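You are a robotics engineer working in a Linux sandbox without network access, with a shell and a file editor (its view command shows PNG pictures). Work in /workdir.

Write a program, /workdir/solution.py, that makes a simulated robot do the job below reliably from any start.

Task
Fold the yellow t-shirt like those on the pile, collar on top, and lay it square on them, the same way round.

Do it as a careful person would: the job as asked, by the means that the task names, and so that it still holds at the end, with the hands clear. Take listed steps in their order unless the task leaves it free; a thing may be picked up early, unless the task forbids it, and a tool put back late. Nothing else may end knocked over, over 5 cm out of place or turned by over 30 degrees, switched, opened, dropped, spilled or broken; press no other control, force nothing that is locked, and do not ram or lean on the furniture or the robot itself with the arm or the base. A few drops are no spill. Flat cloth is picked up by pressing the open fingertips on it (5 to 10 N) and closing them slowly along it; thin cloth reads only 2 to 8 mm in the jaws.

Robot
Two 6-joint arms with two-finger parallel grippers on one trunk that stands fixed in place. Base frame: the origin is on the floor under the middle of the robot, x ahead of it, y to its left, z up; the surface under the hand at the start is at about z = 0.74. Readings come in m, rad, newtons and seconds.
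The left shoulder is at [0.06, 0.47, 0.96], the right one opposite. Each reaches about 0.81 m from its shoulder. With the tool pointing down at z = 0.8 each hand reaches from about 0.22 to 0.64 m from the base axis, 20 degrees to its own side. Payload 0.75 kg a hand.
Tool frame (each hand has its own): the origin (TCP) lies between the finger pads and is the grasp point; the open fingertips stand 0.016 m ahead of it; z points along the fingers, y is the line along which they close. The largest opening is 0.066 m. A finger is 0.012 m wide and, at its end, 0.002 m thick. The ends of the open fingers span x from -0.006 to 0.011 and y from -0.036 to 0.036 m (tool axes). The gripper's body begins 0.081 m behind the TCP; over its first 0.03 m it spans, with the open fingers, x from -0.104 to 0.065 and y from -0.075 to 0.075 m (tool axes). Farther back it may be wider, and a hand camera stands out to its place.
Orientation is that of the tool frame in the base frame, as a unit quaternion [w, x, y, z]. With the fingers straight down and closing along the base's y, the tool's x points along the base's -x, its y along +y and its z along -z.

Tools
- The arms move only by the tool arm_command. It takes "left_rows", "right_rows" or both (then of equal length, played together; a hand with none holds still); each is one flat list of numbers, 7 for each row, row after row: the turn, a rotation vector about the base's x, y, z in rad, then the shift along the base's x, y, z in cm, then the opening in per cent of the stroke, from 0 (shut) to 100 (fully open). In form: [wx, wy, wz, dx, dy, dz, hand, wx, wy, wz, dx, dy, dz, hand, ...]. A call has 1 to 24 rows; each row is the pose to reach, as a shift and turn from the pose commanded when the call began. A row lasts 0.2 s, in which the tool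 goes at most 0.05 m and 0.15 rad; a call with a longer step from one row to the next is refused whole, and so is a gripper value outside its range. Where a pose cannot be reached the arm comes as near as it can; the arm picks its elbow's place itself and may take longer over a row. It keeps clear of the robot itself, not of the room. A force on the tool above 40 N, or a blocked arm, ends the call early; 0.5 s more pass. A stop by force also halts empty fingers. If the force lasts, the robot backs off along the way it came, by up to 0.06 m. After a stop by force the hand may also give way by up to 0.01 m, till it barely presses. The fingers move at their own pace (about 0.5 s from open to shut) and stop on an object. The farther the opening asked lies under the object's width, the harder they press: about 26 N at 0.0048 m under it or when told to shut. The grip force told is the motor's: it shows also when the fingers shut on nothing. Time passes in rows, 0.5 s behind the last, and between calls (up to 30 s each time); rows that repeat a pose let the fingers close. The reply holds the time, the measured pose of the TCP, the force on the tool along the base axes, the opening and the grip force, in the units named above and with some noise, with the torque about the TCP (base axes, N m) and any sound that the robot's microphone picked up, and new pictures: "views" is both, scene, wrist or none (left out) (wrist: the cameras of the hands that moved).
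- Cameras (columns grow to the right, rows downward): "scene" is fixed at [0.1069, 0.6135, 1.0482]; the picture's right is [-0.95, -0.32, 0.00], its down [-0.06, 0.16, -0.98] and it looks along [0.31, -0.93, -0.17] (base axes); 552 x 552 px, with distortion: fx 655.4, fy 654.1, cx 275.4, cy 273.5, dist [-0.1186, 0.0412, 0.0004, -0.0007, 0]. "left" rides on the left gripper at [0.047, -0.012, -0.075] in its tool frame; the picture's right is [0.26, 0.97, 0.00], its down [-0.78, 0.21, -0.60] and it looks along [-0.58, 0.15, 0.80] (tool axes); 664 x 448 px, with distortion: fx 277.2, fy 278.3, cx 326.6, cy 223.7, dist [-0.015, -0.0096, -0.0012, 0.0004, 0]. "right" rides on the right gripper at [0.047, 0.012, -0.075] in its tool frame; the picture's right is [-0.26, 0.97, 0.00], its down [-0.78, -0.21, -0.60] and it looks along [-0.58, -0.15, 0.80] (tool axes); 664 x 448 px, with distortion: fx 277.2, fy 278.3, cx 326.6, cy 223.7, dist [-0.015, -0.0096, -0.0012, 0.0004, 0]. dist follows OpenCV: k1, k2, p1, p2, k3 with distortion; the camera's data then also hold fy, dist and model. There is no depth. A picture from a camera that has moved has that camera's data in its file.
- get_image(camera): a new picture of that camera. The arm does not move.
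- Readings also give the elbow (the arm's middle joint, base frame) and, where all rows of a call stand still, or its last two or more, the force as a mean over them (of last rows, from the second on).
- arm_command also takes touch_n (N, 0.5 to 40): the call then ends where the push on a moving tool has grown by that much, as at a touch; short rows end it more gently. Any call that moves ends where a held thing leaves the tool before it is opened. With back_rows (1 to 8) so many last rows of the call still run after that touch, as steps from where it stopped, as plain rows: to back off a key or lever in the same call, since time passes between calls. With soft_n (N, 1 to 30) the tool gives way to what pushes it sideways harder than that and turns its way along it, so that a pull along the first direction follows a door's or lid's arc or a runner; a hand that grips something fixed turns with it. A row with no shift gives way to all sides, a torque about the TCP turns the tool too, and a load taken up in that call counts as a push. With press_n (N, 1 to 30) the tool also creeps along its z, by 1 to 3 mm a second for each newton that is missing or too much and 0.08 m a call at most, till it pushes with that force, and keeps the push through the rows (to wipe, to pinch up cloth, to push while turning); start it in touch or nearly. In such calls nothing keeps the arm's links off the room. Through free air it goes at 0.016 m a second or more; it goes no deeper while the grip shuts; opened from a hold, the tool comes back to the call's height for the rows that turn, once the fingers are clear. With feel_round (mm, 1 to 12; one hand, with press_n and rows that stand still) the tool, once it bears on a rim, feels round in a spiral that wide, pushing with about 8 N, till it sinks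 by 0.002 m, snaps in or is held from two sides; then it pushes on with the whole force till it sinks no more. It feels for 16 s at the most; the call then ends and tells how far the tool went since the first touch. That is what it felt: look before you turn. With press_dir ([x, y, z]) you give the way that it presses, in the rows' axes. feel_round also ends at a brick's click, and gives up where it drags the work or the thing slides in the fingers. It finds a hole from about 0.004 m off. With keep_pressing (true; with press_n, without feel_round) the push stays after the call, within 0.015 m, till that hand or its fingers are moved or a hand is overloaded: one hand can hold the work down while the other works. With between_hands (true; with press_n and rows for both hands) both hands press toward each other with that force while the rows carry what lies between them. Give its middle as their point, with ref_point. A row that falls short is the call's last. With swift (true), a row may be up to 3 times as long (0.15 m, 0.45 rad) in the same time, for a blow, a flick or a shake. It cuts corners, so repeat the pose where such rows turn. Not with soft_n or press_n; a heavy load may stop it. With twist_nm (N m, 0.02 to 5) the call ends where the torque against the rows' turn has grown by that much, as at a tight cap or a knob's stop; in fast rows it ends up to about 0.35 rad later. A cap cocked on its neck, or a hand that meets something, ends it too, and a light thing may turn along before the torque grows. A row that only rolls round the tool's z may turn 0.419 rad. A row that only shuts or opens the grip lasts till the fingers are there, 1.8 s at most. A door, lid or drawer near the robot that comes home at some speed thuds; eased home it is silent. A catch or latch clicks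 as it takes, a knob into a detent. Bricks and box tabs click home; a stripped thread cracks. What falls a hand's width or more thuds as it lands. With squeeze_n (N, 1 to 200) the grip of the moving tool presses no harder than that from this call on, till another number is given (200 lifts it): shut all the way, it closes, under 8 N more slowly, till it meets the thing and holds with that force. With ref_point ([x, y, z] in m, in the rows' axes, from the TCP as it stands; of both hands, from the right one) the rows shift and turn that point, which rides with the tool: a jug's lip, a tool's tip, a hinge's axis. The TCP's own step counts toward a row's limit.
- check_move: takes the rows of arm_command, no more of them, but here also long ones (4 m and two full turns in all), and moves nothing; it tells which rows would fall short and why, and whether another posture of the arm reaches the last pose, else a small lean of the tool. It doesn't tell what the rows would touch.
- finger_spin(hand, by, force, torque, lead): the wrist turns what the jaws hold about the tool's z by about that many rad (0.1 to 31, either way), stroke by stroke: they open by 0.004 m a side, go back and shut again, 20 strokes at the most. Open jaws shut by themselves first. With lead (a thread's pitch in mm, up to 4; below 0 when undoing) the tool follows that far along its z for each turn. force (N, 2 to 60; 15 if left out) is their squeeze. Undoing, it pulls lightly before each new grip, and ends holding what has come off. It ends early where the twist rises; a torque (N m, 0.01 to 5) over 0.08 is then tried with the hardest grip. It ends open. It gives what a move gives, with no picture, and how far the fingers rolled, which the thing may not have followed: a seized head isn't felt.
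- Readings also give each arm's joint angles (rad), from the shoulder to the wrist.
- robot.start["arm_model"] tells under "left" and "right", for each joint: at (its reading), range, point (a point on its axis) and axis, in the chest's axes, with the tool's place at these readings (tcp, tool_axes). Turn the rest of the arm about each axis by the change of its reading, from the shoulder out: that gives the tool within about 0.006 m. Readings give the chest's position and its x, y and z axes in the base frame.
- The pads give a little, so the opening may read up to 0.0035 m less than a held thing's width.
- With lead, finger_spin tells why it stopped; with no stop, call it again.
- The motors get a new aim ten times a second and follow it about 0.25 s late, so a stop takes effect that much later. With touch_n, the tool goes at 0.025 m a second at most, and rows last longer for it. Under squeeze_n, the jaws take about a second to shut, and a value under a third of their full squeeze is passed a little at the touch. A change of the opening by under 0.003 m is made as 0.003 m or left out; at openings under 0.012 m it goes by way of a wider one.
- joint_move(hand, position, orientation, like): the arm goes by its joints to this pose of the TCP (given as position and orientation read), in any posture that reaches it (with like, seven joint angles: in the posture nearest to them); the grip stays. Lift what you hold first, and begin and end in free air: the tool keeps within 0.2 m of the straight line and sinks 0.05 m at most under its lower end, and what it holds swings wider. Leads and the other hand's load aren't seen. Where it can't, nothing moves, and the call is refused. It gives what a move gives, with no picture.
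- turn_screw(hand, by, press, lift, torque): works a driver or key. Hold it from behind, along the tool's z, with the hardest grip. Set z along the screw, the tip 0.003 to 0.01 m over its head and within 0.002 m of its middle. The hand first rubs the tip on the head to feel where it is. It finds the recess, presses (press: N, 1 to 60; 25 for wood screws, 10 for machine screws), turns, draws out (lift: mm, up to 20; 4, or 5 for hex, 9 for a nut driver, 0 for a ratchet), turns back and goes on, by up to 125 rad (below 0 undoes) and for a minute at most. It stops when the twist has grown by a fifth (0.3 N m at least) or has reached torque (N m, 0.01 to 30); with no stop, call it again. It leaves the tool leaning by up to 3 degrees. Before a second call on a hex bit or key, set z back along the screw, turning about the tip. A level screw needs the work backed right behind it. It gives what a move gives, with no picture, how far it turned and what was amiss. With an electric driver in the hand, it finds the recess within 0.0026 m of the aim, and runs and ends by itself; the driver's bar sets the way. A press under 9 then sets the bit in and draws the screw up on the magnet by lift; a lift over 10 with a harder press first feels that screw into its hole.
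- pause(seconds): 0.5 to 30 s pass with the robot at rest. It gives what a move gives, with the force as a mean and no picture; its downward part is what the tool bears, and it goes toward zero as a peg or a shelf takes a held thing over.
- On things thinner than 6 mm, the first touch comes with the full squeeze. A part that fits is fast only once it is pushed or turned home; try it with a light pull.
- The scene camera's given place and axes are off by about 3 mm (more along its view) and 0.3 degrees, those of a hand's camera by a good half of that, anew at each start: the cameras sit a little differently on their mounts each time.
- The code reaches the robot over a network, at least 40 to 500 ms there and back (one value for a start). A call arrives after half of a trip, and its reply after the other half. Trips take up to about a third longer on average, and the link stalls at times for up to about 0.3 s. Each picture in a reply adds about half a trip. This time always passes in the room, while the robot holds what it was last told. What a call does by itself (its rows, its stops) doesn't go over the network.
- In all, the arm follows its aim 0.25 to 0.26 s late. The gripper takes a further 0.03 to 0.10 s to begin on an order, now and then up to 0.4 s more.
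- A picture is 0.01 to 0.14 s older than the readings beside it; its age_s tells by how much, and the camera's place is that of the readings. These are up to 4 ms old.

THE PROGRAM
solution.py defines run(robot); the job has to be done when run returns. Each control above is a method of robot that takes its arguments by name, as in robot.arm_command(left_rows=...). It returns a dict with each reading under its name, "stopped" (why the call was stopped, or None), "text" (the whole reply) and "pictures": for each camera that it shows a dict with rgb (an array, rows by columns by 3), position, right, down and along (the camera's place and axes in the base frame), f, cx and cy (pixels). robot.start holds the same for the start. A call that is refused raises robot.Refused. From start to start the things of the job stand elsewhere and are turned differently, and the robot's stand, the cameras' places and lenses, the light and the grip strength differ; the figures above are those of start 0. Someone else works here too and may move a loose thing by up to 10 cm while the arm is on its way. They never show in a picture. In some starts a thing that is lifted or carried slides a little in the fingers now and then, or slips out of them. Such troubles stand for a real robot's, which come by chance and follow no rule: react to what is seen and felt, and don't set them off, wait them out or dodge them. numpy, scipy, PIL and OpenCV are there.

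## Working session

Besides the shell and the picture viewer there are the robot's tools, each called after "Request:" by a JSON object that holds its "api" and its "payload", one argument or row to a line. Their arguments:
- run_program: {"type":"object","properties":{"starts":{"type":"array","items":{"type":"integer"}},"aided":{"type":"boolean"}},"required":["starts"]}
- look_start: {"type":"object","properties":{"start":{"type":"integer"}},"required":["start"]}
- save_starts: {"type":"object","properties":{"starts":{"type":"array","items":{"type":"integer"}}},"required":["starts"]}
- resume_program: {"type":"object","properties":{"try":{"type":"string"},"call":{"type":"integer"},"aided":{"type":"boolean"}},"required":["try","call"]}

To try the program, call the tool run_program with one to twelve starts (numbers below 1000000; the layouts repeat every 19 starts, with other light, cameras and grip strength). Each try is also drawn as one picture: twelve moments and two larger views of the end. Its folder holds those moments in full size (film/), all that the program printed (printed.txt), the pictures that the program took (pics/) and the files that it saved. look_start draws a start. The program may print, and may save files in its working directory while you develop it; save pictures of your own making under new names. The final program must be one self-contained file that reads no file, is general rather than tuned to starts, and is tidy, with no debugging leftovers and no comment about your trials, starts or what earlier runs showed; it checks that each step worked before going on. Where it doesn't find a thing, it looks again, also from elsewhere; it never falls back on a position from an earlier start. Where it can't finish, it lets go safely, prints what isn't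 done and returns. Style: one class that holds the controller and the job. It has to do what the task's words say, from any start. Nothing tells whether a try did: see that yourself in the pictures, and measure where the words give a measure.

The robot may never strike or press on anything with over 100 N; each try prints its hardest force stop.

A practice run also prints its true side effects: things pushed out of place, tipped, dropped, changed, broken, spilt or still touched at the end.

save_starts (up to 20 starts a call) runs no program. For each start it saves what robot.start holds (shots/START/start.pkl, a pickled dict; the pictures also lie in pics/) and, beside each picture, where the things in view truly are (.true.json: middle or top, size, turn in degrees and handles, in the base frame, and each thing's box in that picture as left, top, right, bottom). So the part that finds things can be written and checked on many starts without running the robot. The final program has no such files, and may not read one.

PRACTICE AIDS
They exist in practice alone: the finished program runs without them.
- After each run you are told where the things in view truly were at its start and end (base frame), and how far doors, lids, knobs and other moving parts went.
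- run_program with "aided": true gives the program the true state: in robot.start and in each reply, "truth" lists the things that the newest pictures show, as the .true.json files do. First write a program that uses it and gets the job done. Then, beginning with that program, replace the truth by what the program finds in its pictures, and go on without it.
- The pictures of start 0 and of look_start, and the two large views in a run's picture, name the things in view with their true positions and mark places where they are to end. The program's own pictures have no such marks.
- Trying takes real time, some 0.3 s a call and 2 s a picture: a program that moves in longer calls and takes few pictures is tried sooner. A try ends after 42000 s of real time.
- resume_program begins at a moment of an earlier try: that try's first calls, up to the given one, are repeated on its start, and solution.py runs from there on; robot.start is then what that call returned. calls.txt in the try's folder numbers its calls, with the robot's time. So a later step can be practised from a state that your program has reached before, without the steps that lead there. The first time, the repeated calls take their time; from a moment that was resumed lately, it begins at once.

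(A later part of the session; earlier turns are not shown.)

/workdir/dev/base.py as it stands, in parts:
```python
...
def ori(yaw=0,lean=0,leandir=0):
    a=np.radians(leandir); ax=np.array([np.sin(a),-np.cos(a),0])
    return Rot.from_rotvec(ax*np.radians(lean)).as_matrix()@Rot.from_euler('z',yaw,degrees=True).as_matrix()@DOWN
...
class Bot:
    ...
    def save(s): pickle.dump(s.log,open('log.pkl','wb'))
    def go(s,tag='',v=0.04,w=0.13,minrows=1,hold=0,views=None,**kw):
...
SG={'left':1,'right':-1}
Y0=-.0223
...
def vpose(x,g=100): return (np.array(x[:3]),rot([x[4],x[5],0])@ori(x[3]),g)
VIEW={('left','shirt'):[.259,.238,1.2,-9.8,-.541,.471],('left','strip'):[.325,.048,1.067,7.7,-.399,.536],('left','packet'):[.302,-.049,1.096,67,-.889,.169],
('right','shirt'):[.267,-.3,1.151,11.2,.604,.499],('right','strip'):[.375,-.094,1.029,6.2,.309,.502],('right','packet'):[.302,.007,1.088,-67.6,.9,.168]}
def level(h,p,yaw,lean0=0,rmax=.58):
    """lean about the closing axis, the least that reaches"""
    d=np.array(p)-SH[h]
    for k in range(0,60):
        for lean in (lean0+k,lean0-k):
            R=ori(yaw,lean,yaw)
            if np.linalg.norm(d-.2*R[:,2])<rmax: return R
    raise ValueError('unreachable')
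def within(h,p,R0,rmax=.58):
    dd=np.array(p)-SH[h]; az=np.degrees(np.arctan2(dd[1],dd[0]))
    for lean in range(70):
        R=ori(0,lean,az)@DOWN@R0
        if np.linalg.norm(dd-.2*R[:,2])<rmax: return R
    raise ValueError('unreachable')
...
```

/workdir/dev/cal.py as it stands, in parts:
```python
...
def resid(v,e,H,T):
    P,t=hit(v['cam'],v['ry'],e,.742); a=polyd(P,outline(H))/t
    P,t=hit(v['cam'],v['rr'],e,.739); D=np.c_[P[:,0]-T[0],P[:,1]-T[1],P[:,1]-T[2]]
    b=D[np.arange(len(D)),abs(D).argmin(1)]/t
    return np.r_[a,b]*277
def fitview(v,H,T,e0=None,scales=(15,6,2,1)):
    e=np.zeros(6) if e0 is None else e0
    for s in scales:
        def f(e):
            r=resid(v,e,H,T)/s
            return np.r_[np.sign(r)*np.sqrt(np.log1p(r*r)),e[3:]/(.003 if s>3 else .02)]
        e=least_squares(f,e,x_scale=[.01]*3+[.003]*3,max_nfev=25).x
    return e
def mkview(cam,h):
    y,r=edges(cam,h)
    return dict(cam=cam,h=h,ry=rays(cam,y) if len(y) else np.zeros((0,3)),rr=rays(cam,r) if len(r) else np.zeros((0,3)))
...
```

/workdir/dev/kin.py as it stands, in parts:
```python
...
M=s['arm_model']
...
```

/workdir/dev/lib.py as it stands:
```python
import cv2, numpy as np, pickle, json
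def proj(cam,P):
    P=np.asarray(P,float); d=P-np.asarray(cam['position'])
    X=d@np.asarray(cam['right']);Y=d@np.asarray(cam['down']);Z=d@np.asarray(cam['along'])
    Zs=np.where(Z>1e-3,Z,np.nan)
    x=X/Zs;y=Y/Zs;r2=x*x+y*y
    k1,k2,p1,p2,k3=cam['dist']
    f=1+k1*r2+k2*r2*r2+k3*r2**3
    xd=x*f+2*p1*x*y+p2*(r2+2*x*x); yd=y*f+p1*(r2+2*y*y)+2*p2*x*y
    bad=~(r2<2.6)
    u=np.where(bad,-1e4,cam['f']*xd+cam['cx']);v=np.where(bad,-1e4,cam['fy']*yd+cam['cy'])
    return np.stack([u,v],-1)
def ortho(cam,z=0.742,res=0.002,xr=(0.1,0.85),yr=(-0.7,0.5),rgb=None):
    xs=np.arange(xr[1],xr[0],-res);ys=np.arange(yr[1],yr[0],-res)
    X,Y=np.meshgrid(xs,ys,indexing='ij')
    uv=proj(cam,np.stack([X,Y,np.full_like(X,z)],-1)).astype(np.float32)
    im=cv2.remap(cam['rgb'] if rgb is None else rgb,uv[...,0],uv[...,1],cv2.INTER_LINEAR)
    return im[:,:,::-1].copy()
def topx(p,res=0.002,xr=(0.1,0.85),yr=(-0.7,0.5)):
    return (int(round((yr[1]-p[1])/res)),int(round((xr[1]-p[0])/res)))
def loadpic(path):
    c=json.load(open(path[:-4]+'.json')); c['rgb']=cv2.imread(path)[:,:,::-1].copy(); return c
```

View /workdir/dev/s.png

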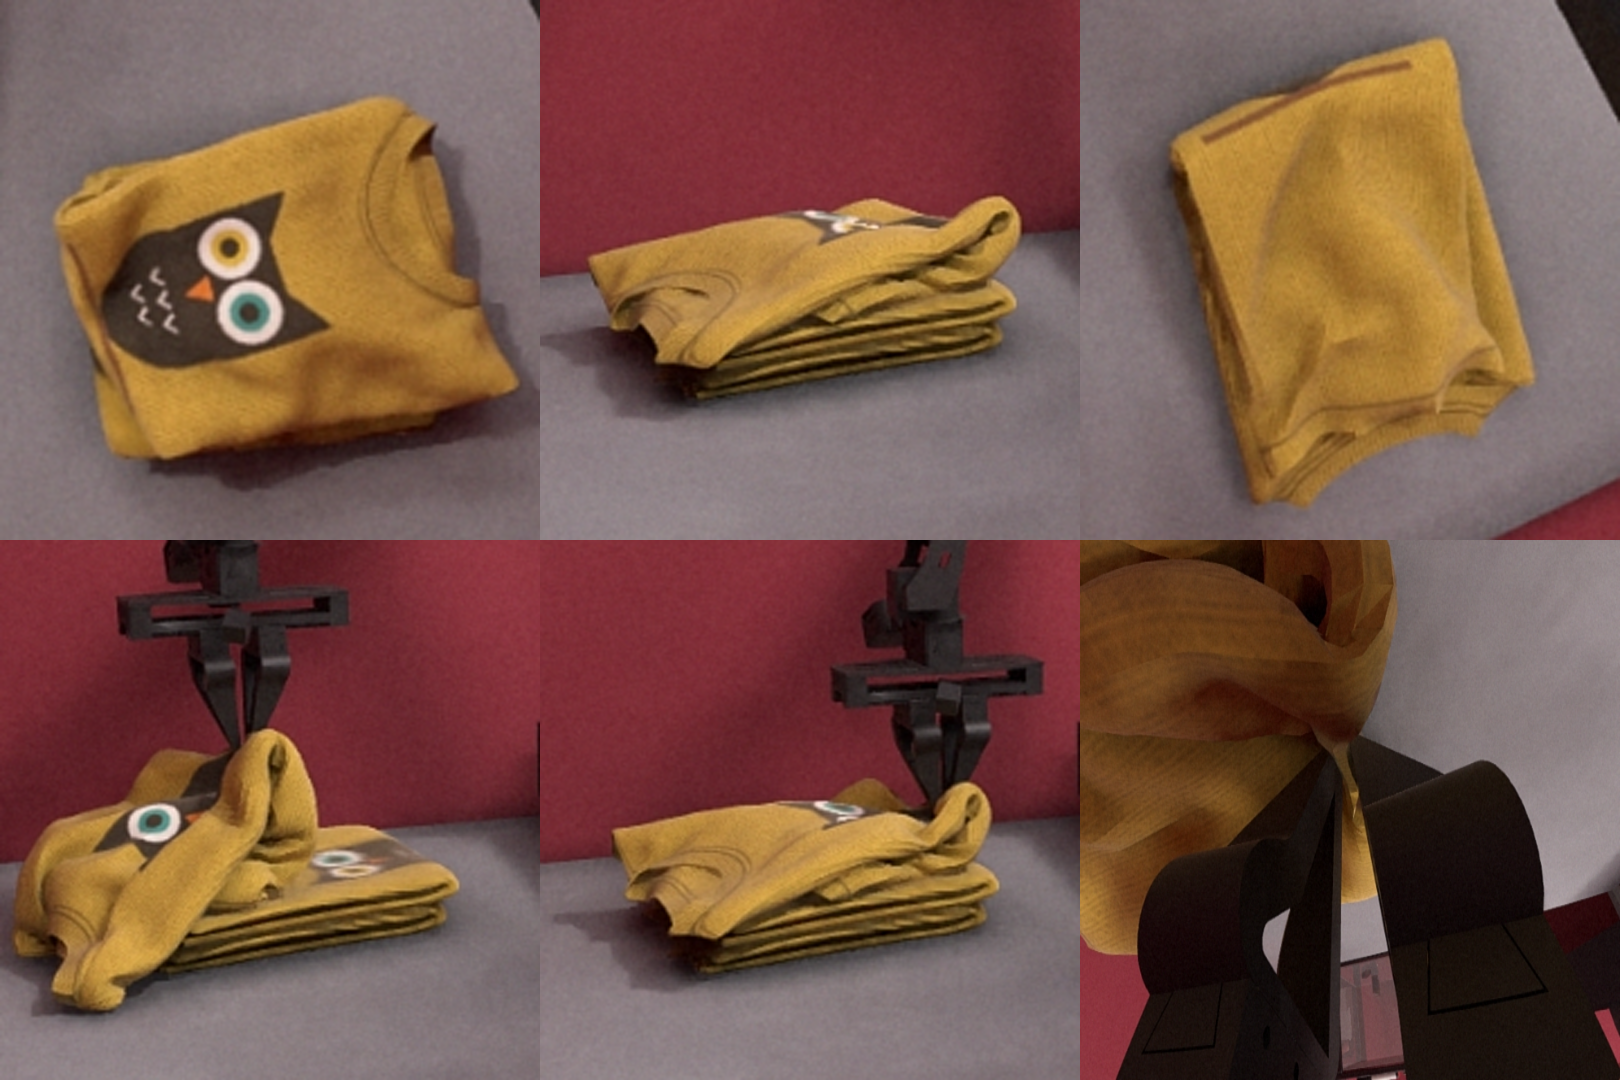

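```bash
cd /workdir; cat dev/cal2.py | head -60; cat dev/viewsearch.py | head -60; python3 - <<'E'
import pickle,numpy as np
V,H,T=pickle.load(open('dev/cal.pkl','rb'))
print(H.round(4).tolist(),T)
s=pickle.load(open('shots/0/start.pkl','rb')); m=s['arm_model']['left']
for k in m: print(k,np.array(m[k]).round(3).tolist())
print(s.keys()); print({k:v for k,v in s['pictures']['left'].items() if k!='rgb'})
E
```

```text
from cal import *
V,H,T=pickle.load(open('dev/cal.pkl','rb'))
np.set_printoptions(suppress=True,linewidth=200)
for st in (1,15):
  for h in ('left','right'):
    for v in V:
        if v['st']==st and v['h']==h:
            q=v['rep'][h+'_orientation'];R=Rot.from_quat([*q[1:],q[0]]).as_matrix(); e=v['e']
            r=resid(v,e,H,T)
            tcp=np.array(v['rep'][h+'_position']); d=tcp-v['cam']['position']
            et=e[3:]+Rot.from_rotvec(e[:3]).apply(d)-d
            print(st,h[0],v['tag'],'base',np.degrees(e[:3]).round(1),'tool',np.degrees(R.T@e[:3]).round(1),'cam',(e[3:]*1e3).round(0),'tcp',(et*1e3).round(0),'in %.2f'%np.mean(abs(r)<1.5))
import sys; sys.path.insert(0,'dev')
from cal import *
from kin import ik,ori,M
from scipy.optimize import differential_evolution
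s0=pickle.load(open('shots/0/start.pkl','rb'))
def camat(h,p,R):
    c=dict(s0['pictures'][h]); q=s0[h+'_orientation']; R0=Rot.from_quat([*q[1:],q[0]]).as_matrix(); T=R@R0.T
    c['position']=p+T@(c['position']-s0[h+'_position'])
    for k in ('right','down','along'): c[k]=T@c[k]
    return c
DT={h:cv2.distanceTransform(freemask(h).astype(np.uint8),cv2.DIST_L2,5)-cv2.distanceTransform((~freemask(h)).astype(np.uint8),cv2.DIST_L2,5) for h in ('left','right')}
SH={'left':np.array([.06,.47,.96]),'right':np.array([.06,-.47,.96])}
def margins(h,x,pts):
    R=Rot.from_rotvec([x[4],x[5],0]).as_matrix()@ori(x[3]); c=camat(h,x[:3],R); uv=proj(c,pts)
    cl=np.clip(uv,[0,0],[663,447]); m=DT[h][cl[:,1].astype(int),cl[:,0].astype(int)]-np.minimum(np.linalg.norm(uv-cl,axis=1),300)
    return R,c,m
def search(h,pts,need=22,wv=1):
    def f(x):
        R,c,m=margins(h,x,pts); w=x[:3]-.2*R[:,2]-SH[h]; L=np.linalg.norm(w)
        el=np.arctan2(w[2],np.hypot(*w[:2]))-np.arccos(min(L/.606,1)); fa=np.r_[w[:2]/np.hypot(*w[:2])*np.cos(el),np.sin(el)]
        q5=np.arccos(fa@R[:,2]); d=pts.mean(0)-c['position']
        return np.maximum(need-m,0).mean()*.1+max(need-m.min(),0)*.02+max(L-.57,0)*100+max(q5-1.98,0)*10+wv*np.hypot(*d[:2])/-d[2]+np.linalg.norm(d)
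    s=1 if h=='left' else -1
    r=differential_evolution(f,[(.2,.6),sorted((-.05*s,.55*s)),(.92,1.25),sorted((-120*s,90*s)),(-.9,.9),(-.9,.9)],seed=1,maxiter=120,popsize=12,tol=1e-4,polish=False)
    R,c,m=margins(h,r.x,pts); q,e=ik(h,r.x[:3],R)
    print(h,'x',r.x.round(3).tolist(),'cam',c['position'].round(2),'min margin %.0f'%m.min(),'frac %.2f'%(m>10).mean(),'ik %.4f'%e,q.round(2))
def rect(x0,x1,y0,y1,z): return np.array([(x,y,z) for x in np.linspace(x0,x1,5) for y in np.linspace(y0,y1,3)])
if __name__=='__main__':
    H=np.array([(.196,.1675),(.33,.167),(.463,.166),(.446,.21),(.543,.2535),(.591,.178),(.644,.052)])
    O=np.c_[outline(H),np.full(14,.742)]
    for h in ('left','right'):
        print('shirt');search(h,O); print('strip');search(h,rect(.196,.645,-.12,.075,.75)); print('packet');search(h,rect(.19,.43,-.12,.075,.76))
    print('pile'); search('right',rect(.22,.54,-.56,-.28,.78))
[[0.196, 0.1675], [0.4629, 0.1665], [0.4457, 0.2101], [0.543, 0.2535], [0.5909, 0.1788], [0.6441, 0.0525], [6.7372, 14.1058], [0.6339, 0.0227]] [ 0.76310243  0.32563017 -0.65817387]
at [0.759, 0.327, 0.0, 1.405, 0.0, 1.424, 0.754]
range [[-3.054, 3.054], [-1.815, 1.222], [0.0, 0.0], [0.035, 3.107], [-3.054, 3.054], [-1.833, 2.199], [-3.054, 3.054]]
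point [[0.06, 0.47, -0.048], [0.06, 0.47, 0.0], [0.06, 0.47, 0.0], [0.171, 0.365, 0.265], [0.314, 0.229, 0.233], [0.386, 0.161, 0.217], [0.385, 0.162, 0.112]]
axis [[0.0, 0.0, -1.0], [0.688, 0.726, 0.0], [0.0, 0.0, 0.0], [0.688, 0.726, 0.0], [-0.716, 0.679, 0.161], [0.688, 0.726, -0.0], [0.011, -0.01, 1.0]]Traceback (most recent call last):
  File "<stdin>", line 5, in <module>
numpy._core._exceptions._UFuncOutputCastingError: Cannot cast ufunc 'multiply' output from dtype('float64') to dtype('bool') with casting rule 'same_kind'
```

```bash
cd /workdir; cat > dev/e8.py <<'E'
def run(robot):
    b=Bot(robot)
    park=lambda h:((.3,.34*SG[h],1.06),ori(-20*SG[h]),100)
    def both(tag,f): b.go(tag,**{h:f(h,SG[h]) for h in SG},v=.048,w=.145,hold=2,views='wrist')
    def one(tag,h,P):
        f='right' if h=='left' else 'left'
        b.go(tag+h[0],**{h:P,f:park(f)},v=.048,w=.145,hold=2,views='wrist')
    try:
        b.log.append(('start',{k:v for k,v in robot.start.items()},dict(b.cmd)))
        both('shirt',lambda h,s:vpose(VIEW[h,'shirt']))
        both('mid',lambda h,s:((.28,.22*s+Y0,1.0),ori(-40*s),100))
        both('low',lambda h,s:((.27,.22*s+Y0,.85),ori(-40*s),100))
        both('cuff',lambda h,s:((.52,Y0+.21*s,.84),within(h,(.52,Y0+.21*s,.84),ori(24*s)),100))
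        both('slide',lambda h,s:((.555,Y0+.15*s,.84),within(h,(.555,Y0+.15*s,.84),ori(0)),100))
        both('park',lambda h,s:park(h))
        for h in SG:
            s=SG[h]
            one('strip',h,vpose(VIEW[h,'strip']))
            one('hem',h,((.27,Y0+.06*s,.88),ori(90*s,22,-90*s),100))
            p=(.27,Y0-.13*s,.88); one('far',h,(p,level(h,p,-85*s),100))
            if h=='left':
                one('packet',h,vpose(VIEW[h,'packet'])); both('park2',lambda h,s:park(h))
        h='right'; p=(.47,Y0,.86)
        one('fold',h,(p,level(h,p,90),100))
        one('pile',h,vpose(VIEW[h,'pile']))
        one('pilelow',h,((.36,-.36,.95),ori(-90),100))
    finally: b.save()
E
cat dev/base.py dev/e8.py > solution.py; python3 dev/mock.py 1
```

```text
start 1 time 51.3
```

Request:
{"api": "run_program", "payload": {
  "starts": [0,2,3,5,8,10,13,17]
}}

```text
start 0: the program ran to its end; ended at 66 s after 17 calls; force stops 0; side effects: none; picture: runs/010_start0/film.png
truly, at the start (base frame, m): yellow t-shirt middle [0.428, -0.022, 0.742], its own corners (two of the hem, then the upper outer ends) [[0.197, -0.189, 0.742], [0.197, 0.144, 0.742], [0.543, 0.23, 0.743], [0.543, -0.274, 0.743]], the middle of its top edge [0.631, -0.022, 0.742], 100% lying open; folded yellow t-shirt middle [0.365, -0.436, 0.771], turned -89.0 degrees; folded yellow t-shirt middle [0.376, -0.443, 0.75], turned -91.0 degrees
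truly, at the end (base frame, m): yellow t-shirt middle [0.428, -0.022, 0.742], its own corners (two of the hem, then the upper outer ends) [[0.197, -0.189, 0.742], [0.197, 0.144, 0.742], [0.543, 0.23, 0.743], [0.543, -0.274, 0.743]], the middle of its top edge [0.631, -0.022, 0.742], 100% lying open; folded yellow t-shirt middle [0.365, -0.436, 0.771], turned -89.0 degrees; folded yellow t-shirt middle [0.376, -0.443, 0.75], turned -91.0 degrees

start 2: the program ran to its end; ended at 66 s after 17 calls; force stops 0; side effects: none; picture: runs/010_start2/film.png
truly, at the start (base frame, m): yellow t-shirt middle [0.428, -0.022, 0.742], its own corners (two of the hem, then the upper outer ends) [[0.197, -0.189, 0.742], [0.197, 0.144, 0.742], [0.543, 0.23, 0.743], [0.543, -0.274, 0.743]], the middle of its top edge [0.631, -0.022, 0.742], 100% lying open; folded yellow t-shirt middle [0.326, -0.366, 0.771], turned -85.0 degrees; folded yellow t-shirt middle [0.34, -0.37, 0.75], turned -88.0 degrees
truly, at the end (base frame, m): yellow t-shirt middle [0.428, -0.022, 0.742], its own corners (two of the hem, then the upper outer ends) [[0.197, -0.189, 0.742], [0.197, 0.144, 0.742], [0.543, 0.23, 0.743], [0.543, -0.274, 0.743]], the middle of its top edge [0.631, -0.022, 0.742], 100% lying open; folded yellow t-shirt middle [0.326, -0.366, 0.771], turned -85.0 degrees; folded yellow t-shirt middle [0.34, -0.37, 0.75], turned -88.0 degrees

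start 3: the program ran to its end; ended at 55 s after 17 calls; force stops 0; side effects: none; picture: runs/010_start3/film.png
truly, at the start (base frame, m): yellow t-shirt middle [0.428, -0.022, 0.742], its own corners (two of the hem, then the upper outer ends) [[0.197, -0.189, 0.742], [0.197, 0.144, 0.742], [0.543, 0.23, 0.743], [0.543, -0.274, 0.743]], the middle of its top edge [0.631, -0.022, 0.742], 100% lying open; folded yellow t-shirt middle [0.39, -0.423, 0.771], turned -99.0 degrees; folded yellow t-shirt middle [0.398, -0.438, 0.75], turned -101.0 degrees
truly, at the end (base frame, m): yellow t-shirt middle [0.428, -0.022, 0.742], its own corners (two of the hem, then the upper outer ends) [[0.197, -0.189, 0.742], [0.197, 0.144, 0.742], [0.543, 0.23, 0.743], [0.543, -0.274, 0.743]], the middle of its top edge [0.631, -0.022, 0.742], 100% lying open; folded yellow t-shirt middle [0.39, -0.423, 0.771], turned -99.0 degrees

start 5: the program ran to its end; ended at 66 s after 17 calls; force stops 0; side effects: none; picture: runs/010_start5/film.png
truly, at the start (base frame, m): yellow t-shirt middle [0.428, -0.022, 0.742], its own corners (two of the hem, then the upper outer ends) [[0.197, -0.189, 0.742], [0.197, 0.144, 0.742], [0.543, 0.23, 0.743], [0.543, -0.274, 0.743]], the middle of its top edge [0.631, -0.022, 0.742], 100% lying open; folded yellow t-shirt middle [0.359, -0.391, 0.771], turned -101.0 degrees; folded yellow t-shirt middle [0.367, -0.404, 0.75], turned -104.0 degrees
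truly, at the end (base frame, m): yellow t-shirt middle [0.428, -0.022, 0.742], its own corners (two of the hem, then the upper outer ends) [[0.197, -0.189, 0.742], [0.197, 0.144, 0.742], [0.543, 0.23, 0.743], [0.543, -0.274, 0.743]], the middle of its top edge [0.631, -0.022, 0.742], 100% lying open; folded yellow t-shirt middle [0.359, -0.391, 0.771], turned -101.0 degrees; folded yellow t-shirt middle [0.367, -0.404, 0.75], turned -104.0 degrees

start 8: the program ran to its end; ended at 67 s after 17 calls; force stops 0; side effects: none; picture: runs/010_start8/film.png
truly, at the start (base frame, m): yellow t-shirt middle [0.428, -0.022, 0.742], its own corners (two of the hem, then the upper outer ends) [[0.197, -0.189, 0.742], [0.197, 0.144, 0.742], [0.543, 0.23, 0.743], [0.543, -0.274, 0.743]], the middle of its top edge [0.631, -0.022, 0.742], 100% lying open; folded yellow t-shirt middle [0.345, -0.434, 0.771], turned -113.0 degrees; folded yellow t-shirt middle [0.35, -0.44, 0.75], turned -116.0 degrees
truly, at the end (base frame, m): yellow t-shirt middle [0.428, -0.022, 0.742], its own corners (two of the hem, then the upper outer ends) [[0.197, -0.189, 0.742], [0.197, 0.144, 0.742], [0.543, 0.23, 0.743], [0.543, -0.274, 0.743]], the middle of its top edge [0.631, -0.022, 0.742], 100% lying open; folded yellow t-shirt middle [0.345, -0.434, 0.771], turned -113.0 degrees; folded yellow t-shirt middle [0.35, -0.44, 0.75], turned -116.0 degrees

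start 10: the program ran to its end; ended at 66 s after 17 calls; force stops 0; side effects: none; picture: runs/010_start10/film.png
truly, at the start (base frame, m): yellow t-shirt middle [0.428, -0.022, 0.742], its own corners (two of the hem, then the upper outer ends) [[0.197, -0.189, 0.742], [0.197, 0.144, 0.742], [0.543, 0.23, 0.743], [0.543, -0.274, 0.743]], the middle of its top edge [0.631, -0.022, 0.742], 100% lying open; folded yellow t-shirt middle [0.378, -0.439, 0.771], turned -67.0 degrees; folded yellow t-shirt middle [0.391, -0.442, 0.75], turned -70.0 degrees
truly, at the end (base frame, m): yellow t-shirt middle [0.428, -0.022, 0.742], its own corners (two of the hem, then the upper outer ends) [[0.197, -0.189, 0.742], [0.197, 0.144, 0.742], [0.543, 0.23, 0.743], [0.543, -0.274, 0.743]], the middle of its top edge [0.631, -0.022, 0.742], 100% lying open; folded yellow t-shirt middle [0.378, -0.439, 0.771], turned -67.0 degrees; folded yellow t-shirt middle [0.391, -0.442, 0.75], turned -70.0 degrees

start 13: the program ran to its end; ended at 59 s after 17 calls; force stops 0; side effects: none; picture: runs/010_start13/film.png
truly, at the start (base frame, m): yellow t-shirt middle [0.428, -0.022, 0.742], its own corners (two of the hem, then the upper outer ends) [[0.197, -0.189, 0.742], [0.197, 0.144, 0.742], [0.543, 0.23, 0.743], [0.543, -0.274, 0.743]], the middle of its top edge [0.631, -0.022, 0.742], 100% lying open; folded yellow t-shirt middle [0.34, -0.441, 0.771], turned -66.0 degrees; folded yellow t-shirt middle [0.352, -0.445, 0.75], turned -68.0 degrees
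truly, at the end (base frame, m): yellow t-shirt middle [0.428, -0.022, 0.742], its own corners (two of the hem, then the upper outer ends) [[0.197, -0.189, 0.742], [0.197, 0.144, 0.742], [0.543, 0.23, 0.743], [0.543, -0.274, 0.743]], the middle of its top edge [0.631, -0.022, 0.742], 100% lying open; folded yellow t-shirt middle [0.34, -0.441, 0.771], turned -66.0 degrees; folded yellow t-shirt middle [0.352, -0.445, 0.75], turned -68.0 degrees

start 17: the program ran to its end; ended at 54 s after 17 calls; force stops 0; side effects: none; picture: runs/010_start17/film.png
truly, at the start (base frame, m): yellow t-shirt middle [0.428, -0.022, 0.742], its own corners (two of the hem, then the upper outer ends) [[0.197, -0.189, 0.742], [0.197, 0.144, 0.742], [0.543, 0.23, 0.743], [0.543, -0.274, 0.743]], the middle of its top edge [0.631, -0.022, 0.742], 100% lying open; folded yellow t-shirt middle [0.417, -0.408, 0.771], turned -96.0 degrees; folded yellow t-shirt middle [0.426, -0.423, 0.75], turned -99.0 degrees
truly, at the end (base frame, m): yellow t-shirt middle [0.428, -0.022, 0.742], its own corners (two of the hem, then the upper outer ends) [[0.197, -0.189, 0.742], [0.197, 0.144, 0.742], [0.543, 0.23, 0.743], [0.543, -0.274, 0.743]], the middle of its top edge [0.631, -0.022, 0.742], 100% lying open; folded yellow t-shirt middle [0.417, -0.408, 0.771], turned -96.0 degrees
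```

```bash
cd /workdir; python3 - <<'E'
import pickle,cv2,numpy as np
L=pickle.load(open('runs/010_start5/log.pkl','rb')); ims=[]
for tag,rep,cmd in L:
    for h in ('left','right'):
        if h in (rep.get('pictures') or {}) and (tag[-1]==h[0] or tag in('start','shirt','mid','low','cuff','slide','park')):
            im=cv2.resize(np.ascontiguousarray(rep['pictures'][h]['rgb'][::-1,::-1,::-1]),(332,224),interpolation=cv2.INTER_AREA); cv2.putText(im,tag+' '+h[0],(4,14),0,.5,(255,255,255),1); ims.append(im)
while len(ims)%5: ims.append(ims[0]*0)
cv2.imwrite('dev/s.png',np.vstack([np.hstack(ims[i:i+5]) for i in range(0,len(ims),5)]))
print({k:v for k,v in L[1][1]['pictures']['left'].items() if k!='rgb'})
E
```

```text
{'position': array([0.2534, 0.2744, 1.2777]), 'right': array([-0.2207,  0.8664, -0.448 ]), 'down': array([0.9603, 0.2734, 0.0558]), 'along': array([ 0.1708, -0.4179, -0.8923]), 'f': 277.2, 'cx': 326.6, 'cy': 223.7, 'fy': 278.3, 'dist': array([-0.015 , -0.0096, -0.0012,  0.0004,  0.    ]), 'model': 'radial', 'age_s': 0.039}
```

View /workdir/dev/s.png

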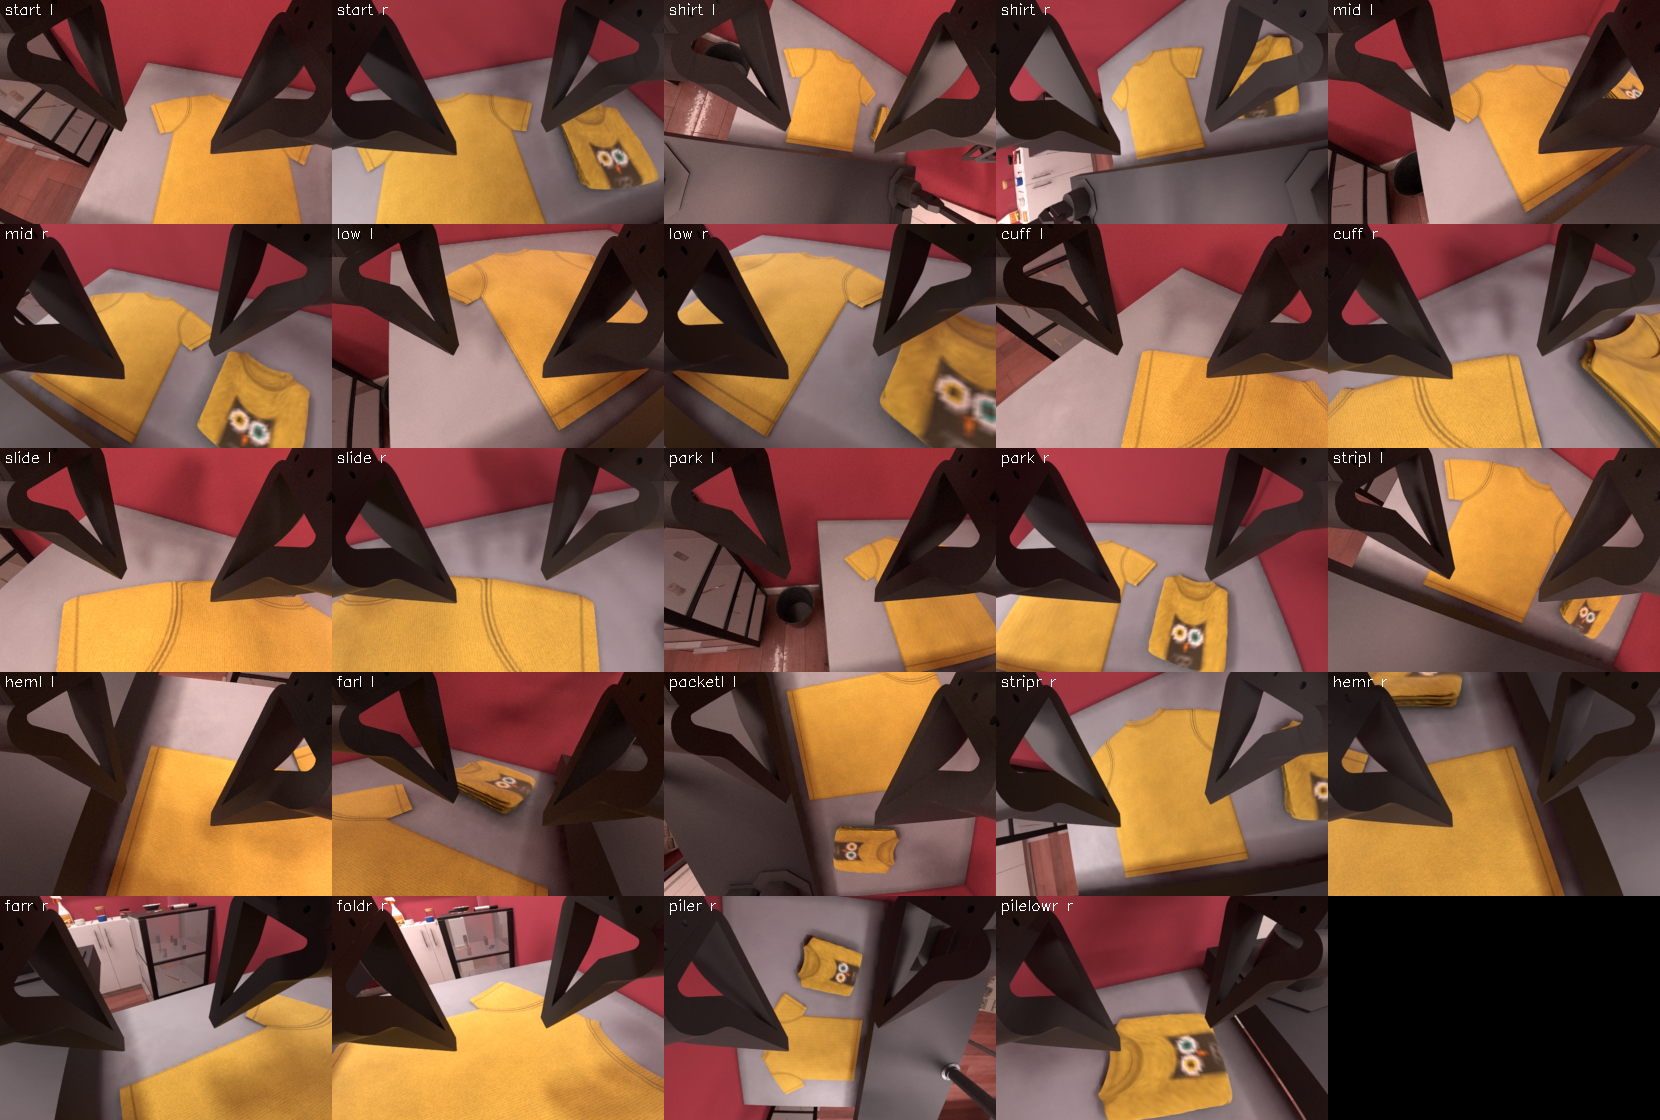

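```bash
cd /workdir; cat > dev/cal3.py <<'E'
import sys; sys.path.insert(0,'dev')
from cal import *
import glob,re
from kin import M
H=np.array([(.196,.1675),(.463,.1665),(.4457,.2101),(.543,.2535),(.591,.1788),(.6441,.0525),(.634,.0227)]); T=np.array([.7631,.3256,-.6582])
def views(run):
    L=pickle.load(open(run+'/log.pkl','rb')); V=[]
    for tag,rep,cmd in L:
        for h in ('left','right'):
            if h in (rep.get('pictures') or {}) and (tag[-1]==h[0] or tag in('start','shirt','mid','low','cuff','slide','park')):
                v=mkview(rep['pictures'][h],h); v['cam']={k:x for k,x in v['cam'].items() if k!='rgb'}
                v.update(run=run,tag=tag,q=np.array(rep[h+'_joint angles']),p=np.array(rep[h+'_position']),R=Rot.from_quat(np.roll(rep[h+'_orientation'],-1)).as_matrix(),F=rep[h+'_contact_force'])
                v['ry']=v['ry'][::2]; v['rr']=v['rr'][::3]; V.append(v)
    return V
def axes(h,q):
    m=M[h]; R=np.eye(3); t=np.zeros(3); P=[];A=[]
    for i in (0,1,3,4,5,6):
        a=np.array(m['axis'][i]); a/=np.linalg.norm(a); p=np.array(m['point'][i])
        P.append(R@p+t+[0,0,.96]); A.append(R@a)
        Ri=Rot.from_rotvec(a*(q[i]-m['at'][i])).as_matrix(); t=t+R@(p-Ri@p); R=R@Ri
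    return np.array(P),np.array(A)
def job(run):
    V=views(run)
    for h in ('left','right'):
        W=[v for v in V if v['h']==h]
        for v in W: v['P'],v['A']=axes(h,v['q'])
        def E(v,x):
            w=x[:6]@v['A']; d=(x[:6,None]*np.cross(v['A'],v['cam']['position']-v['P'])).sum(0)+v['R']@x[6:9]
            return np.r_[w,d]
        x=np.zeros(9)
        for s in (20,8,3,1.5):
            def f(x):
                r=np.concatenate([resid(v,E(v,x),H,T) for v in W])/s
                return np.r_[np.sign(r)*np.sqrt(np.log1p(r*r))*.3,x[:6]/.04,x[6:]/.002]
            x=least_squares(f,x,x_scale=[.01]*6+[.002]*3,max_nfev=15).x
        for v in W: v['x']=x; v['e0']=E(v,x); v['e']=fitview(v,H,T,v['e0'],(4,2,1))
    return V
if __name__=='__main__':
    from multiprocessing import Pool
    V=sum(Pool(2).map(job,sorted(glob.glob('runs/010_*'))),[]); pickle.dump(V,open('dev/cal3.pkl','wb'))
E
time python3 dev/cal3.py; cat > /tmp/a.py <<'E'
import sys; sys.path.insert(0,'dev')
from cal3 import *
np.set_printoptions(suppress=True,linewidth=200)
V=pickle.load(open('dev/cal3.pkl','rb'))
for v in V:
    if v['tag']=='start': print(v['run'][-7:],v['h'][0],np.degrees(v['x'][:6]).round(1),(v['x'][6:]*1e3).round(1))
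for v in V:
    if v['run'].endswith('start5'):
        e=v['e']; d=v['p']-v['cam']['position']; et=e[3:]+Rot.from_rotvec(e[:3]).apply(d)-d
        r0=resid(v,v['e0'],H,T); r=resid(v,e,H,T)
        print(v['h'][0],v['tag'].ljust(8),'rot',np.degrees(e[:3]).round(1),'res',np.degrees(e[:3]-v['e0'][:3]).round(1),((e[3:]-v['e0'][3:])*1e3).round(0),'tcp',(et*1e3).round(0),'in %.2f %.2f'%(np.mean(abs(r0)<2),np.mean(abs(r)<1.5)))
E
python3 /tmp/a.py
```

```text
_start0 l [-0.9 -0.4  0.1  2.   0.9 -0.2] [-1.4  2.3 -0.7]
_start0 r [ 0.2 -0.1 -0.  -1.1  0.2  1. ] [-0.3  0.8 -2.5]
start10 l [ 2.8  0.8 -0.7 -9.  -0.7  3.9] [ 0.1 -1.2 -0.2]
start10 r [ 0.6 -0.1  0.2 -0.4 -1.1 -0.6] [ 1.5  0.1 -4.6]
start13 l [-0.9 -0.3  0.   2.1  1.5 -1.3] [-0.5  2.   0.7]
start13 r [-0.8 -0.1  0.   0.9  0.1  1. ] [-1.   1.3 -3. ]
start17 l [-0.1 -0.8  0.6  1.  -0.9  2.1] [-0.8  0.4  0.4]
start17 r [-0.1 -0.3  0.4  1.4 -1.9 -0.9] [ 4.3 -0.1 -4.2]
_start2 l [ 0.5  0.2 -0.4 -3.4  1.8 -1.8] [-4.5 -1.7  4.2]
_start2 r [-1.2  0.7 -1.2  1.2  2.1  0.1] [-3.2  0.5 -1.2]
_start3 l [-0.7  0.5 -0.8 -0.3  2.7 -3.8] [ 0.7 -2.7 -0.1]
_start3 r [-1.9 -0.3  0.   4.3  0.7  2.6] [ 1.1  0.4 -3.6]
_start5 l [-1.1 -0.4  0.4  3.1 -0.9 -2.6] [ 3.5 -1.1 -3.1]
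_start5 r [-0.1 -0.4  0.7  0.5 -1.4  0.9] [ 0.8  1.3 -4.3]
_start8 l [-0.5 -0.6  0.7  1.1 -1.  -0.3] [0.5 0.2 0.3]
_start8 r [ 0.3  0.2 -0.7 -1.3  1.2  2.7] [-0.7  1.3 -2.1]
l start    rot [-2.8  1.8 -1.8] res [-0.1 -0.1 -0.3] [0. 2. 0.] tcp [-5. -2.  4.] in 0.87 0.85
r start    rot [ 1.  -0.3 -1.1] res [-0.1  0.  -0.1] [-0.  0.  1.] tcp [-1.  3.  5.] in 0.53 0.54
l shirt    rot [-4.3 -0.5 -1. ] res [0.  0.1 0.1] [-0.  0.  5.] tcp [-2. -1. 17.] in 0.58 0.63
r shirt    rot [ 0.6  0.3 -1.6] res [ 0.3  0.4 -0. ] [ 3. -5.  7.] tcp [ 6. -4. 10.] in 0.47 0.65
l mid      rot [-2.8  1.7 -1.1] res [-0.2 -0.  -0.2] [-0.  1.  1.] tcp [-6. -1.  5.] in 0.59 0.61
r mid      rot [ 1.2  0.3 -1. ] res [0.1 0.7 0.1] [ 4. -3.  7.] tcp [ 2. -1.  9.] in 0.49 0.51
l low      rot [-2.3  1.3  0.2] res [-0.   0.  -0.2] [0. 1. 0.] tcp [-4.  0.  4.] in 0.76 0.70
r low      rot [ 1.1  0.1 -1.3] res [0.1 0.5 0. ] [ 2. -3.  3.] tcp [ 0. -2.  7.] in 0.36 0.43
l cuff     rot [-2.8  0.1 -0.3] res [ 0.2 -0.7  0.2] [-1.  0. -4.] tcp [-1. -3.  2.] in 0.57 0.59
r cuff     rot [ 0.7 -2.5 -1.6] res [-0.2 -1.8 -0.5] [ -2.  -2. -11.] tcp [ 1.  1. -5.] in 0.35 0.39
l slide    rot [-2.3  0.1 -0.4] res [ 0.4 -0.6  0.5] [ 2. -5. -5.] tcp [ 1. -5.  1.] in 0.52 0.57
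r slide    rot [ 1.4 12.4 -0.7] res [ 0.4 13.1  0.4] [49. 39. 51.] tcp [32. 43. 47.] in 0.62 0.79
l park     rot [-3.6  0.6 -1.8] res [-0.4 -0.  -0.4] [3. 5. 1.] tcp [-3. -1.  4.] in 0.46 0.61
r park     rot [ 1.  -0.3 -1.1] res [ 0.1  0.3 -0.1] [ 2. -5.  6.] tcp [ 1. -2.  8.] in 0.28 0.48
l stripl   rot [-4.4  0.6 -0.8] res [-0.4 -0.1 -0.1] [-1.  3. -2.] tcp [ 1.  1. 11.] in 0.66 0.69
l heml     rot [-3.   1.7  0.7] res [-1.   0.9  0.2] [5. 6. 2.] tcp [ 9.  1. 10.] in 0.74 0.78
l farl     rot [-1.7  1.2 -0.6] res [ 0.1 -0.1 -0. ] [-3. -1. -2.] tcp [-0.  2.  4.] in 0.21 0.36
l packetl  rot [-3.1  0.1 -0.1] res [-0.3 -0.1 -0.2] [-2.  3. -1.] tcp [ 5.  3. 13.] in 0.51 0.58
r stripr   rot [ 0.9  0.1 -1.6] res [ 0.4  0.1 -0. ] [ 1. -3.  0.] tcp [4. 0. 5.] in 0.70 0.70
r hemr     rot [-0.5 -0.1 -1.2] res [-1.4 -0.   0.3] [15. 30. 40.] tcp [17. 27. 45.] in 0.45 0.45
r farr     rot [ 1.1 -0.2 -1.6] res [-0.  -0.4 -0.4] [-4.  3. -4.] tcp [-4.  4.  1.] in 0.41 0.51
r foldr    rot [ 0.8 -0.4 -2.2] res [-0.2 -0.2 -0.9] [-3.  4. -2.] tcp [-1.  3.  3.] in 0.25 0.42
r piler    rot [ 0.5  0.8 -1.5] res [-0.1  0.7  0.1] [10. -6.  8.] tcp [13. -7. 12.] in 0.46 0.51
r pilelowr rot [  0.2 -42.6  48.5] res [ -0.6 -41.7  49.6] [-31.  53.  39.] tcp [55. 83. 68.] in 0.00 0.16
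real	0m30.166s
user	0m59.022s
sys	0m0.413s
```

```bash
cd /workdir; cat > dev/cal4.py <<'E'
import sys; sys.path.insert(0,'dev')
from cal3 import *
np.set_printoptions(suppress=True,linewidth=200)
V=[v for v in pickle.load(open('dev/cal3.pkl','rb')) if v['tag'] not in('pilelowr',)]
for v in V:
    e=v['e'] if np.linalg.norm(v['e'][:3]-v['e0'][:3])<.035 and np.linalg.norm(v['e'][3:]-v['e0'][3:])<.018 else v['e0']
    r=resid(v,e,H,T); n=len(v['ry']); P,t=hit(v['cam'],v['ry'],e,.742); lim=4 if e is v['e0'] else 2
    v['ry']=v['ry'][(abs(r[:n])<lim)&(P[:,1]>-.285)]; v['rr']=v['rr'][abs(r[n:])<lim]
    v['c']=np.asarray(v['cam']['position']); a=v['A']; z=a[5]; y=a[4]; v['F5']=np.c_[np.cross(y,z),y,z]
    Pj=v['P']; com=[(Pj[1]+Pj[2])/2,(Pj[2]+Pj[4])/2,(Pj[4]+v['p'])/2]; ms=[.8,.8,.9]; g=np.array([0,0,-9.8])
    v['tau']=np.array([sum(a[j]@np.cross(com[k]-Pj[j],ms[k]*g) for k in range(3) if k>=(0,0,1,2,2,2)[j]) for j in range(6)]); v['tau'][5]=a[5]@np.cross(-.02*v['R'][:,0],.9*g)
def J(v,dq): return np.r_[dq@v['A'],(dq[:,None]*np.cross(v['A'],v['c']-v['P'])).sum(0)]
def about(v,w,d): return np.r_[w,np.cross(w,v['c']-v['p'])+d]
MOD={'joint':(lambda v,x:J(v,x[:6])+np.r_[v['R']@x[9:12],v['R']@x[6:9]],[.04]*6+[.002]*3+[.003]*3),
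 'base':(lambda v,x:about(v,x[:3],x[3:6])+np.r_[0,0,0,v['R']@x[6:9]],[.04]*3+[.005]*3+[.002]*3),
 'f5':(lambda v,x:about(v,v['F5']@x[:3],x[3:6])+np.r_[0,0,0,v['R']@x[6:9]],[.04]*3+[.005]*3+[.002]*3),
 'joint+t':(lambda v,x:J(v,x[:6])+np.r_[v['R']@x[9:12],v['R']@x[6:9]+x[12:15]],[.04]*6+[.002]*3+[.003]*3+[.01]*3),
 'joint+g':(lambda v,x:J(v,x[:6]+x[12:18]*v['tau'])+np.r_[v['R']@x[9:12],v['R']@x[6:9]],[.04]*6+[.002]*3+[.003]*3+[1e-6,.005,.005,.02,.02,.02]),
 'joint+g+t':(lambda v,x:J(v,x[:6]+x[12:18]*v['tau'])+np.r_[v['R']@x[9:12],v['R']@x[6:9]+x[18:21]],[.04]*6+[.002]*3+[.003]*3+[1e-6,.005,.005,.02,.02,.02]+[.01]*3)}
def fit(W,name):
    E,sd=MOD[name]; sd=np.array(sd)
    def f(u): return np.r_[np.concatenate([resid(v,E(v,u*sd),H,T) for v in W])*.4,u]
    r=least_squares(f,np.zeros(len(sd)),loss='soft_l1',f_scale=1,max_nfev=12); x=r.x*sd
    return x,np.sqrt(np.mean(np.concatenate([resid(v,E(v,x),H,T) for v in W])**2))
def job(key):
    W=[v for v in V if (v['run'],v['h'])==key]; return {n:fit(W,n) for n in MOD}
if __name__=='__main__':
    from multiprocessing import Pool
    keys=sorted({(v['run'],v['h']) for v in V}); R=Pool(2).map(job,keys); print(list(MOD)); pickle.dump(dict(zip(keys,R)),open('dev/cal4.pkl','wb'))
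    for k,r in zip(keys,R):
        x=r['joint+g+t'][0]; print(k[0][-7:],k[1][0],np.array([r[n][1] for n in MOD]).round(2),np.degrees(x[:6]).round(1),(x[6:9]*1e3).round(0),np.degrees(x[13:18]).round(2),(x[18:]*1e3).round(0))
E
time python3 dev/cal4.py
```

```text
['joint', 'base', 'f5', 'joint+t', 'joint+g', 'joint+g+t']
_start0 l [2.02 3.16 3.18 1.77 1.88 1.61] [-0.6 -0.8  0.9  2.2  1.1 -0.1] [-1.  2.  0.] [ 0.03 -0.22  0.27  0.13 -1.97] [ 4.  1. -0.]
_start0 r [1.82 2.84 2.09 1.77 1.71 1.66] [ 0.2  1.3 -0.3 -1.1  0.3  1.2] [ 2. -0.  0.] [-0.06 -0.09  0.14 -0.22 -2.69] [-0. -1.  8.]
start10 l [ 2.46 11.62 10.93  1.86  2.22  1.69] [ 3.2  0.4  0.8 -9.3 -1.1  4.3] [ 1. -1.  1.] [-0.   -0.15  0.5   1.39 -5.25] [ 6. -4.  6.]
start10 r [1.96 2.68 2.1  1.86 1.79 1.62] [ 0.3  1.5 -0.8 -0.5 -0.9 -0.6] [3. 0. 0.] [-0.07 -0.05  0.55 -0.04 -5.39] [-6. -2.  9.]
start13 l [1.98 4.34 3.28 1.65 1.88 1.46] [-0.5 -0.7  0.7  2.4  1.9 -1.1] [1. 3. 1.] [ 0.02 -0.17  0.26 -0.39 -3.06] [ 6.  2. -2.]
start13 r [1.66 1.74 2.12 1.39 1.33 1.2 ] [-0.4  1.6 -0.1  0.9 -0.4  1.3] [ 1.  1. -1.] [-0.08 -0.03 -0.24 -0.49 -2.97] [ 2. -3.  9.]
start17 l [1.65 3.06 2.26 1.64 1.46 1.47] [-0.2 -0.3  0.6  1.1 -0.7  2.1] [-1.  1. -1.] [ 0.   -0.16  0.1  -0.49 -1.21] [-3.  1. -1.]
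start17 r [1.88 3.68 2.62 1.61 1.66 1.46] [-0.4  1.   0.   1.3 -2.2 -0.8] [ 4.  2. -2.] [-0.04 -0.11  0.11 -0.3  -3.86] [-6. -3.  8.]
_start2 l [1.76 4.59 3.98 1.11 1.57 0.97] [ 1.   0.1  0.5 -3.3  1.7 -1.5] [-2.  0.  4.] [-0.02 -0.08  0.25 -0.16 -1.57] [ 9. -2.  3.]
_start2 r [2.11 3.55 2.88 1.54 1.79 1.38] [-0.5  1.7 -0.7  1.3  1.5  0.6] [-1. -1.  1.] [-0.07 -0.05 -0.43 -0.37 -3.17] [ 6. -4.  6.]
_start3 l [1.85 6.39 1.5  0.92 1.64 0.87] [ 0.2 -0.5  0.5 -0.4  2.5 -3.6] [ 3. -1.  1.] [ 0.03 -0.07 -0.01  0.33 -0.6 ] [11. -0.  2.]
_start3 r [2.18 4.95 5.53 1.8  1.99 1.66] [-1.4  0.5  0.5  4.3 -0.   2.9] [ 2. -0. -1.] [-0.03 -0.09  0.09 -0.48 -4.5 ] [ 3. -5.  8.]
_start5 l [1.51 5.54 4.03 1.3  1.86 1.64] [-1.  -0.6  0.1  3.2 -0.7 -2.8] [ 1. -1. -0.] [ 0.05 -0.02 -0.07  0.12 -0.03] [-0.  4.  1.]
_start5 r [1.7  2.06 1.94 1.59 1.49 1.36] [-0.2  1.7 -0.3  0.5 -1.4  0.9] [2. 1. 0.] [-0.08 -0.06  0.15 -0.38 -4.13] [-3. -4. 11.]
_start8 l [1.64 2.3  2.26 1.4  1.41 1.26] [-0.2 -0.9  1.4  1.  -0.9 -0.1] [ 1. -0.  3.] [ 0.02 -0.16 -0.06  0.43 -3.55] [3. 1. 2.]
_start8 r [1.79 5.19 2.31 1.75 1.53 1.47] [ 0.4  2.2 -1.4 -1.3  1.2  2.9] [ 2. -0.  0.] [-0.1  -0.05  0.11 -0.25 -1.86] [ 0. -2.  9.]
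real	0m36.526s
user	1m12.242s
sys	0m0.113s
```

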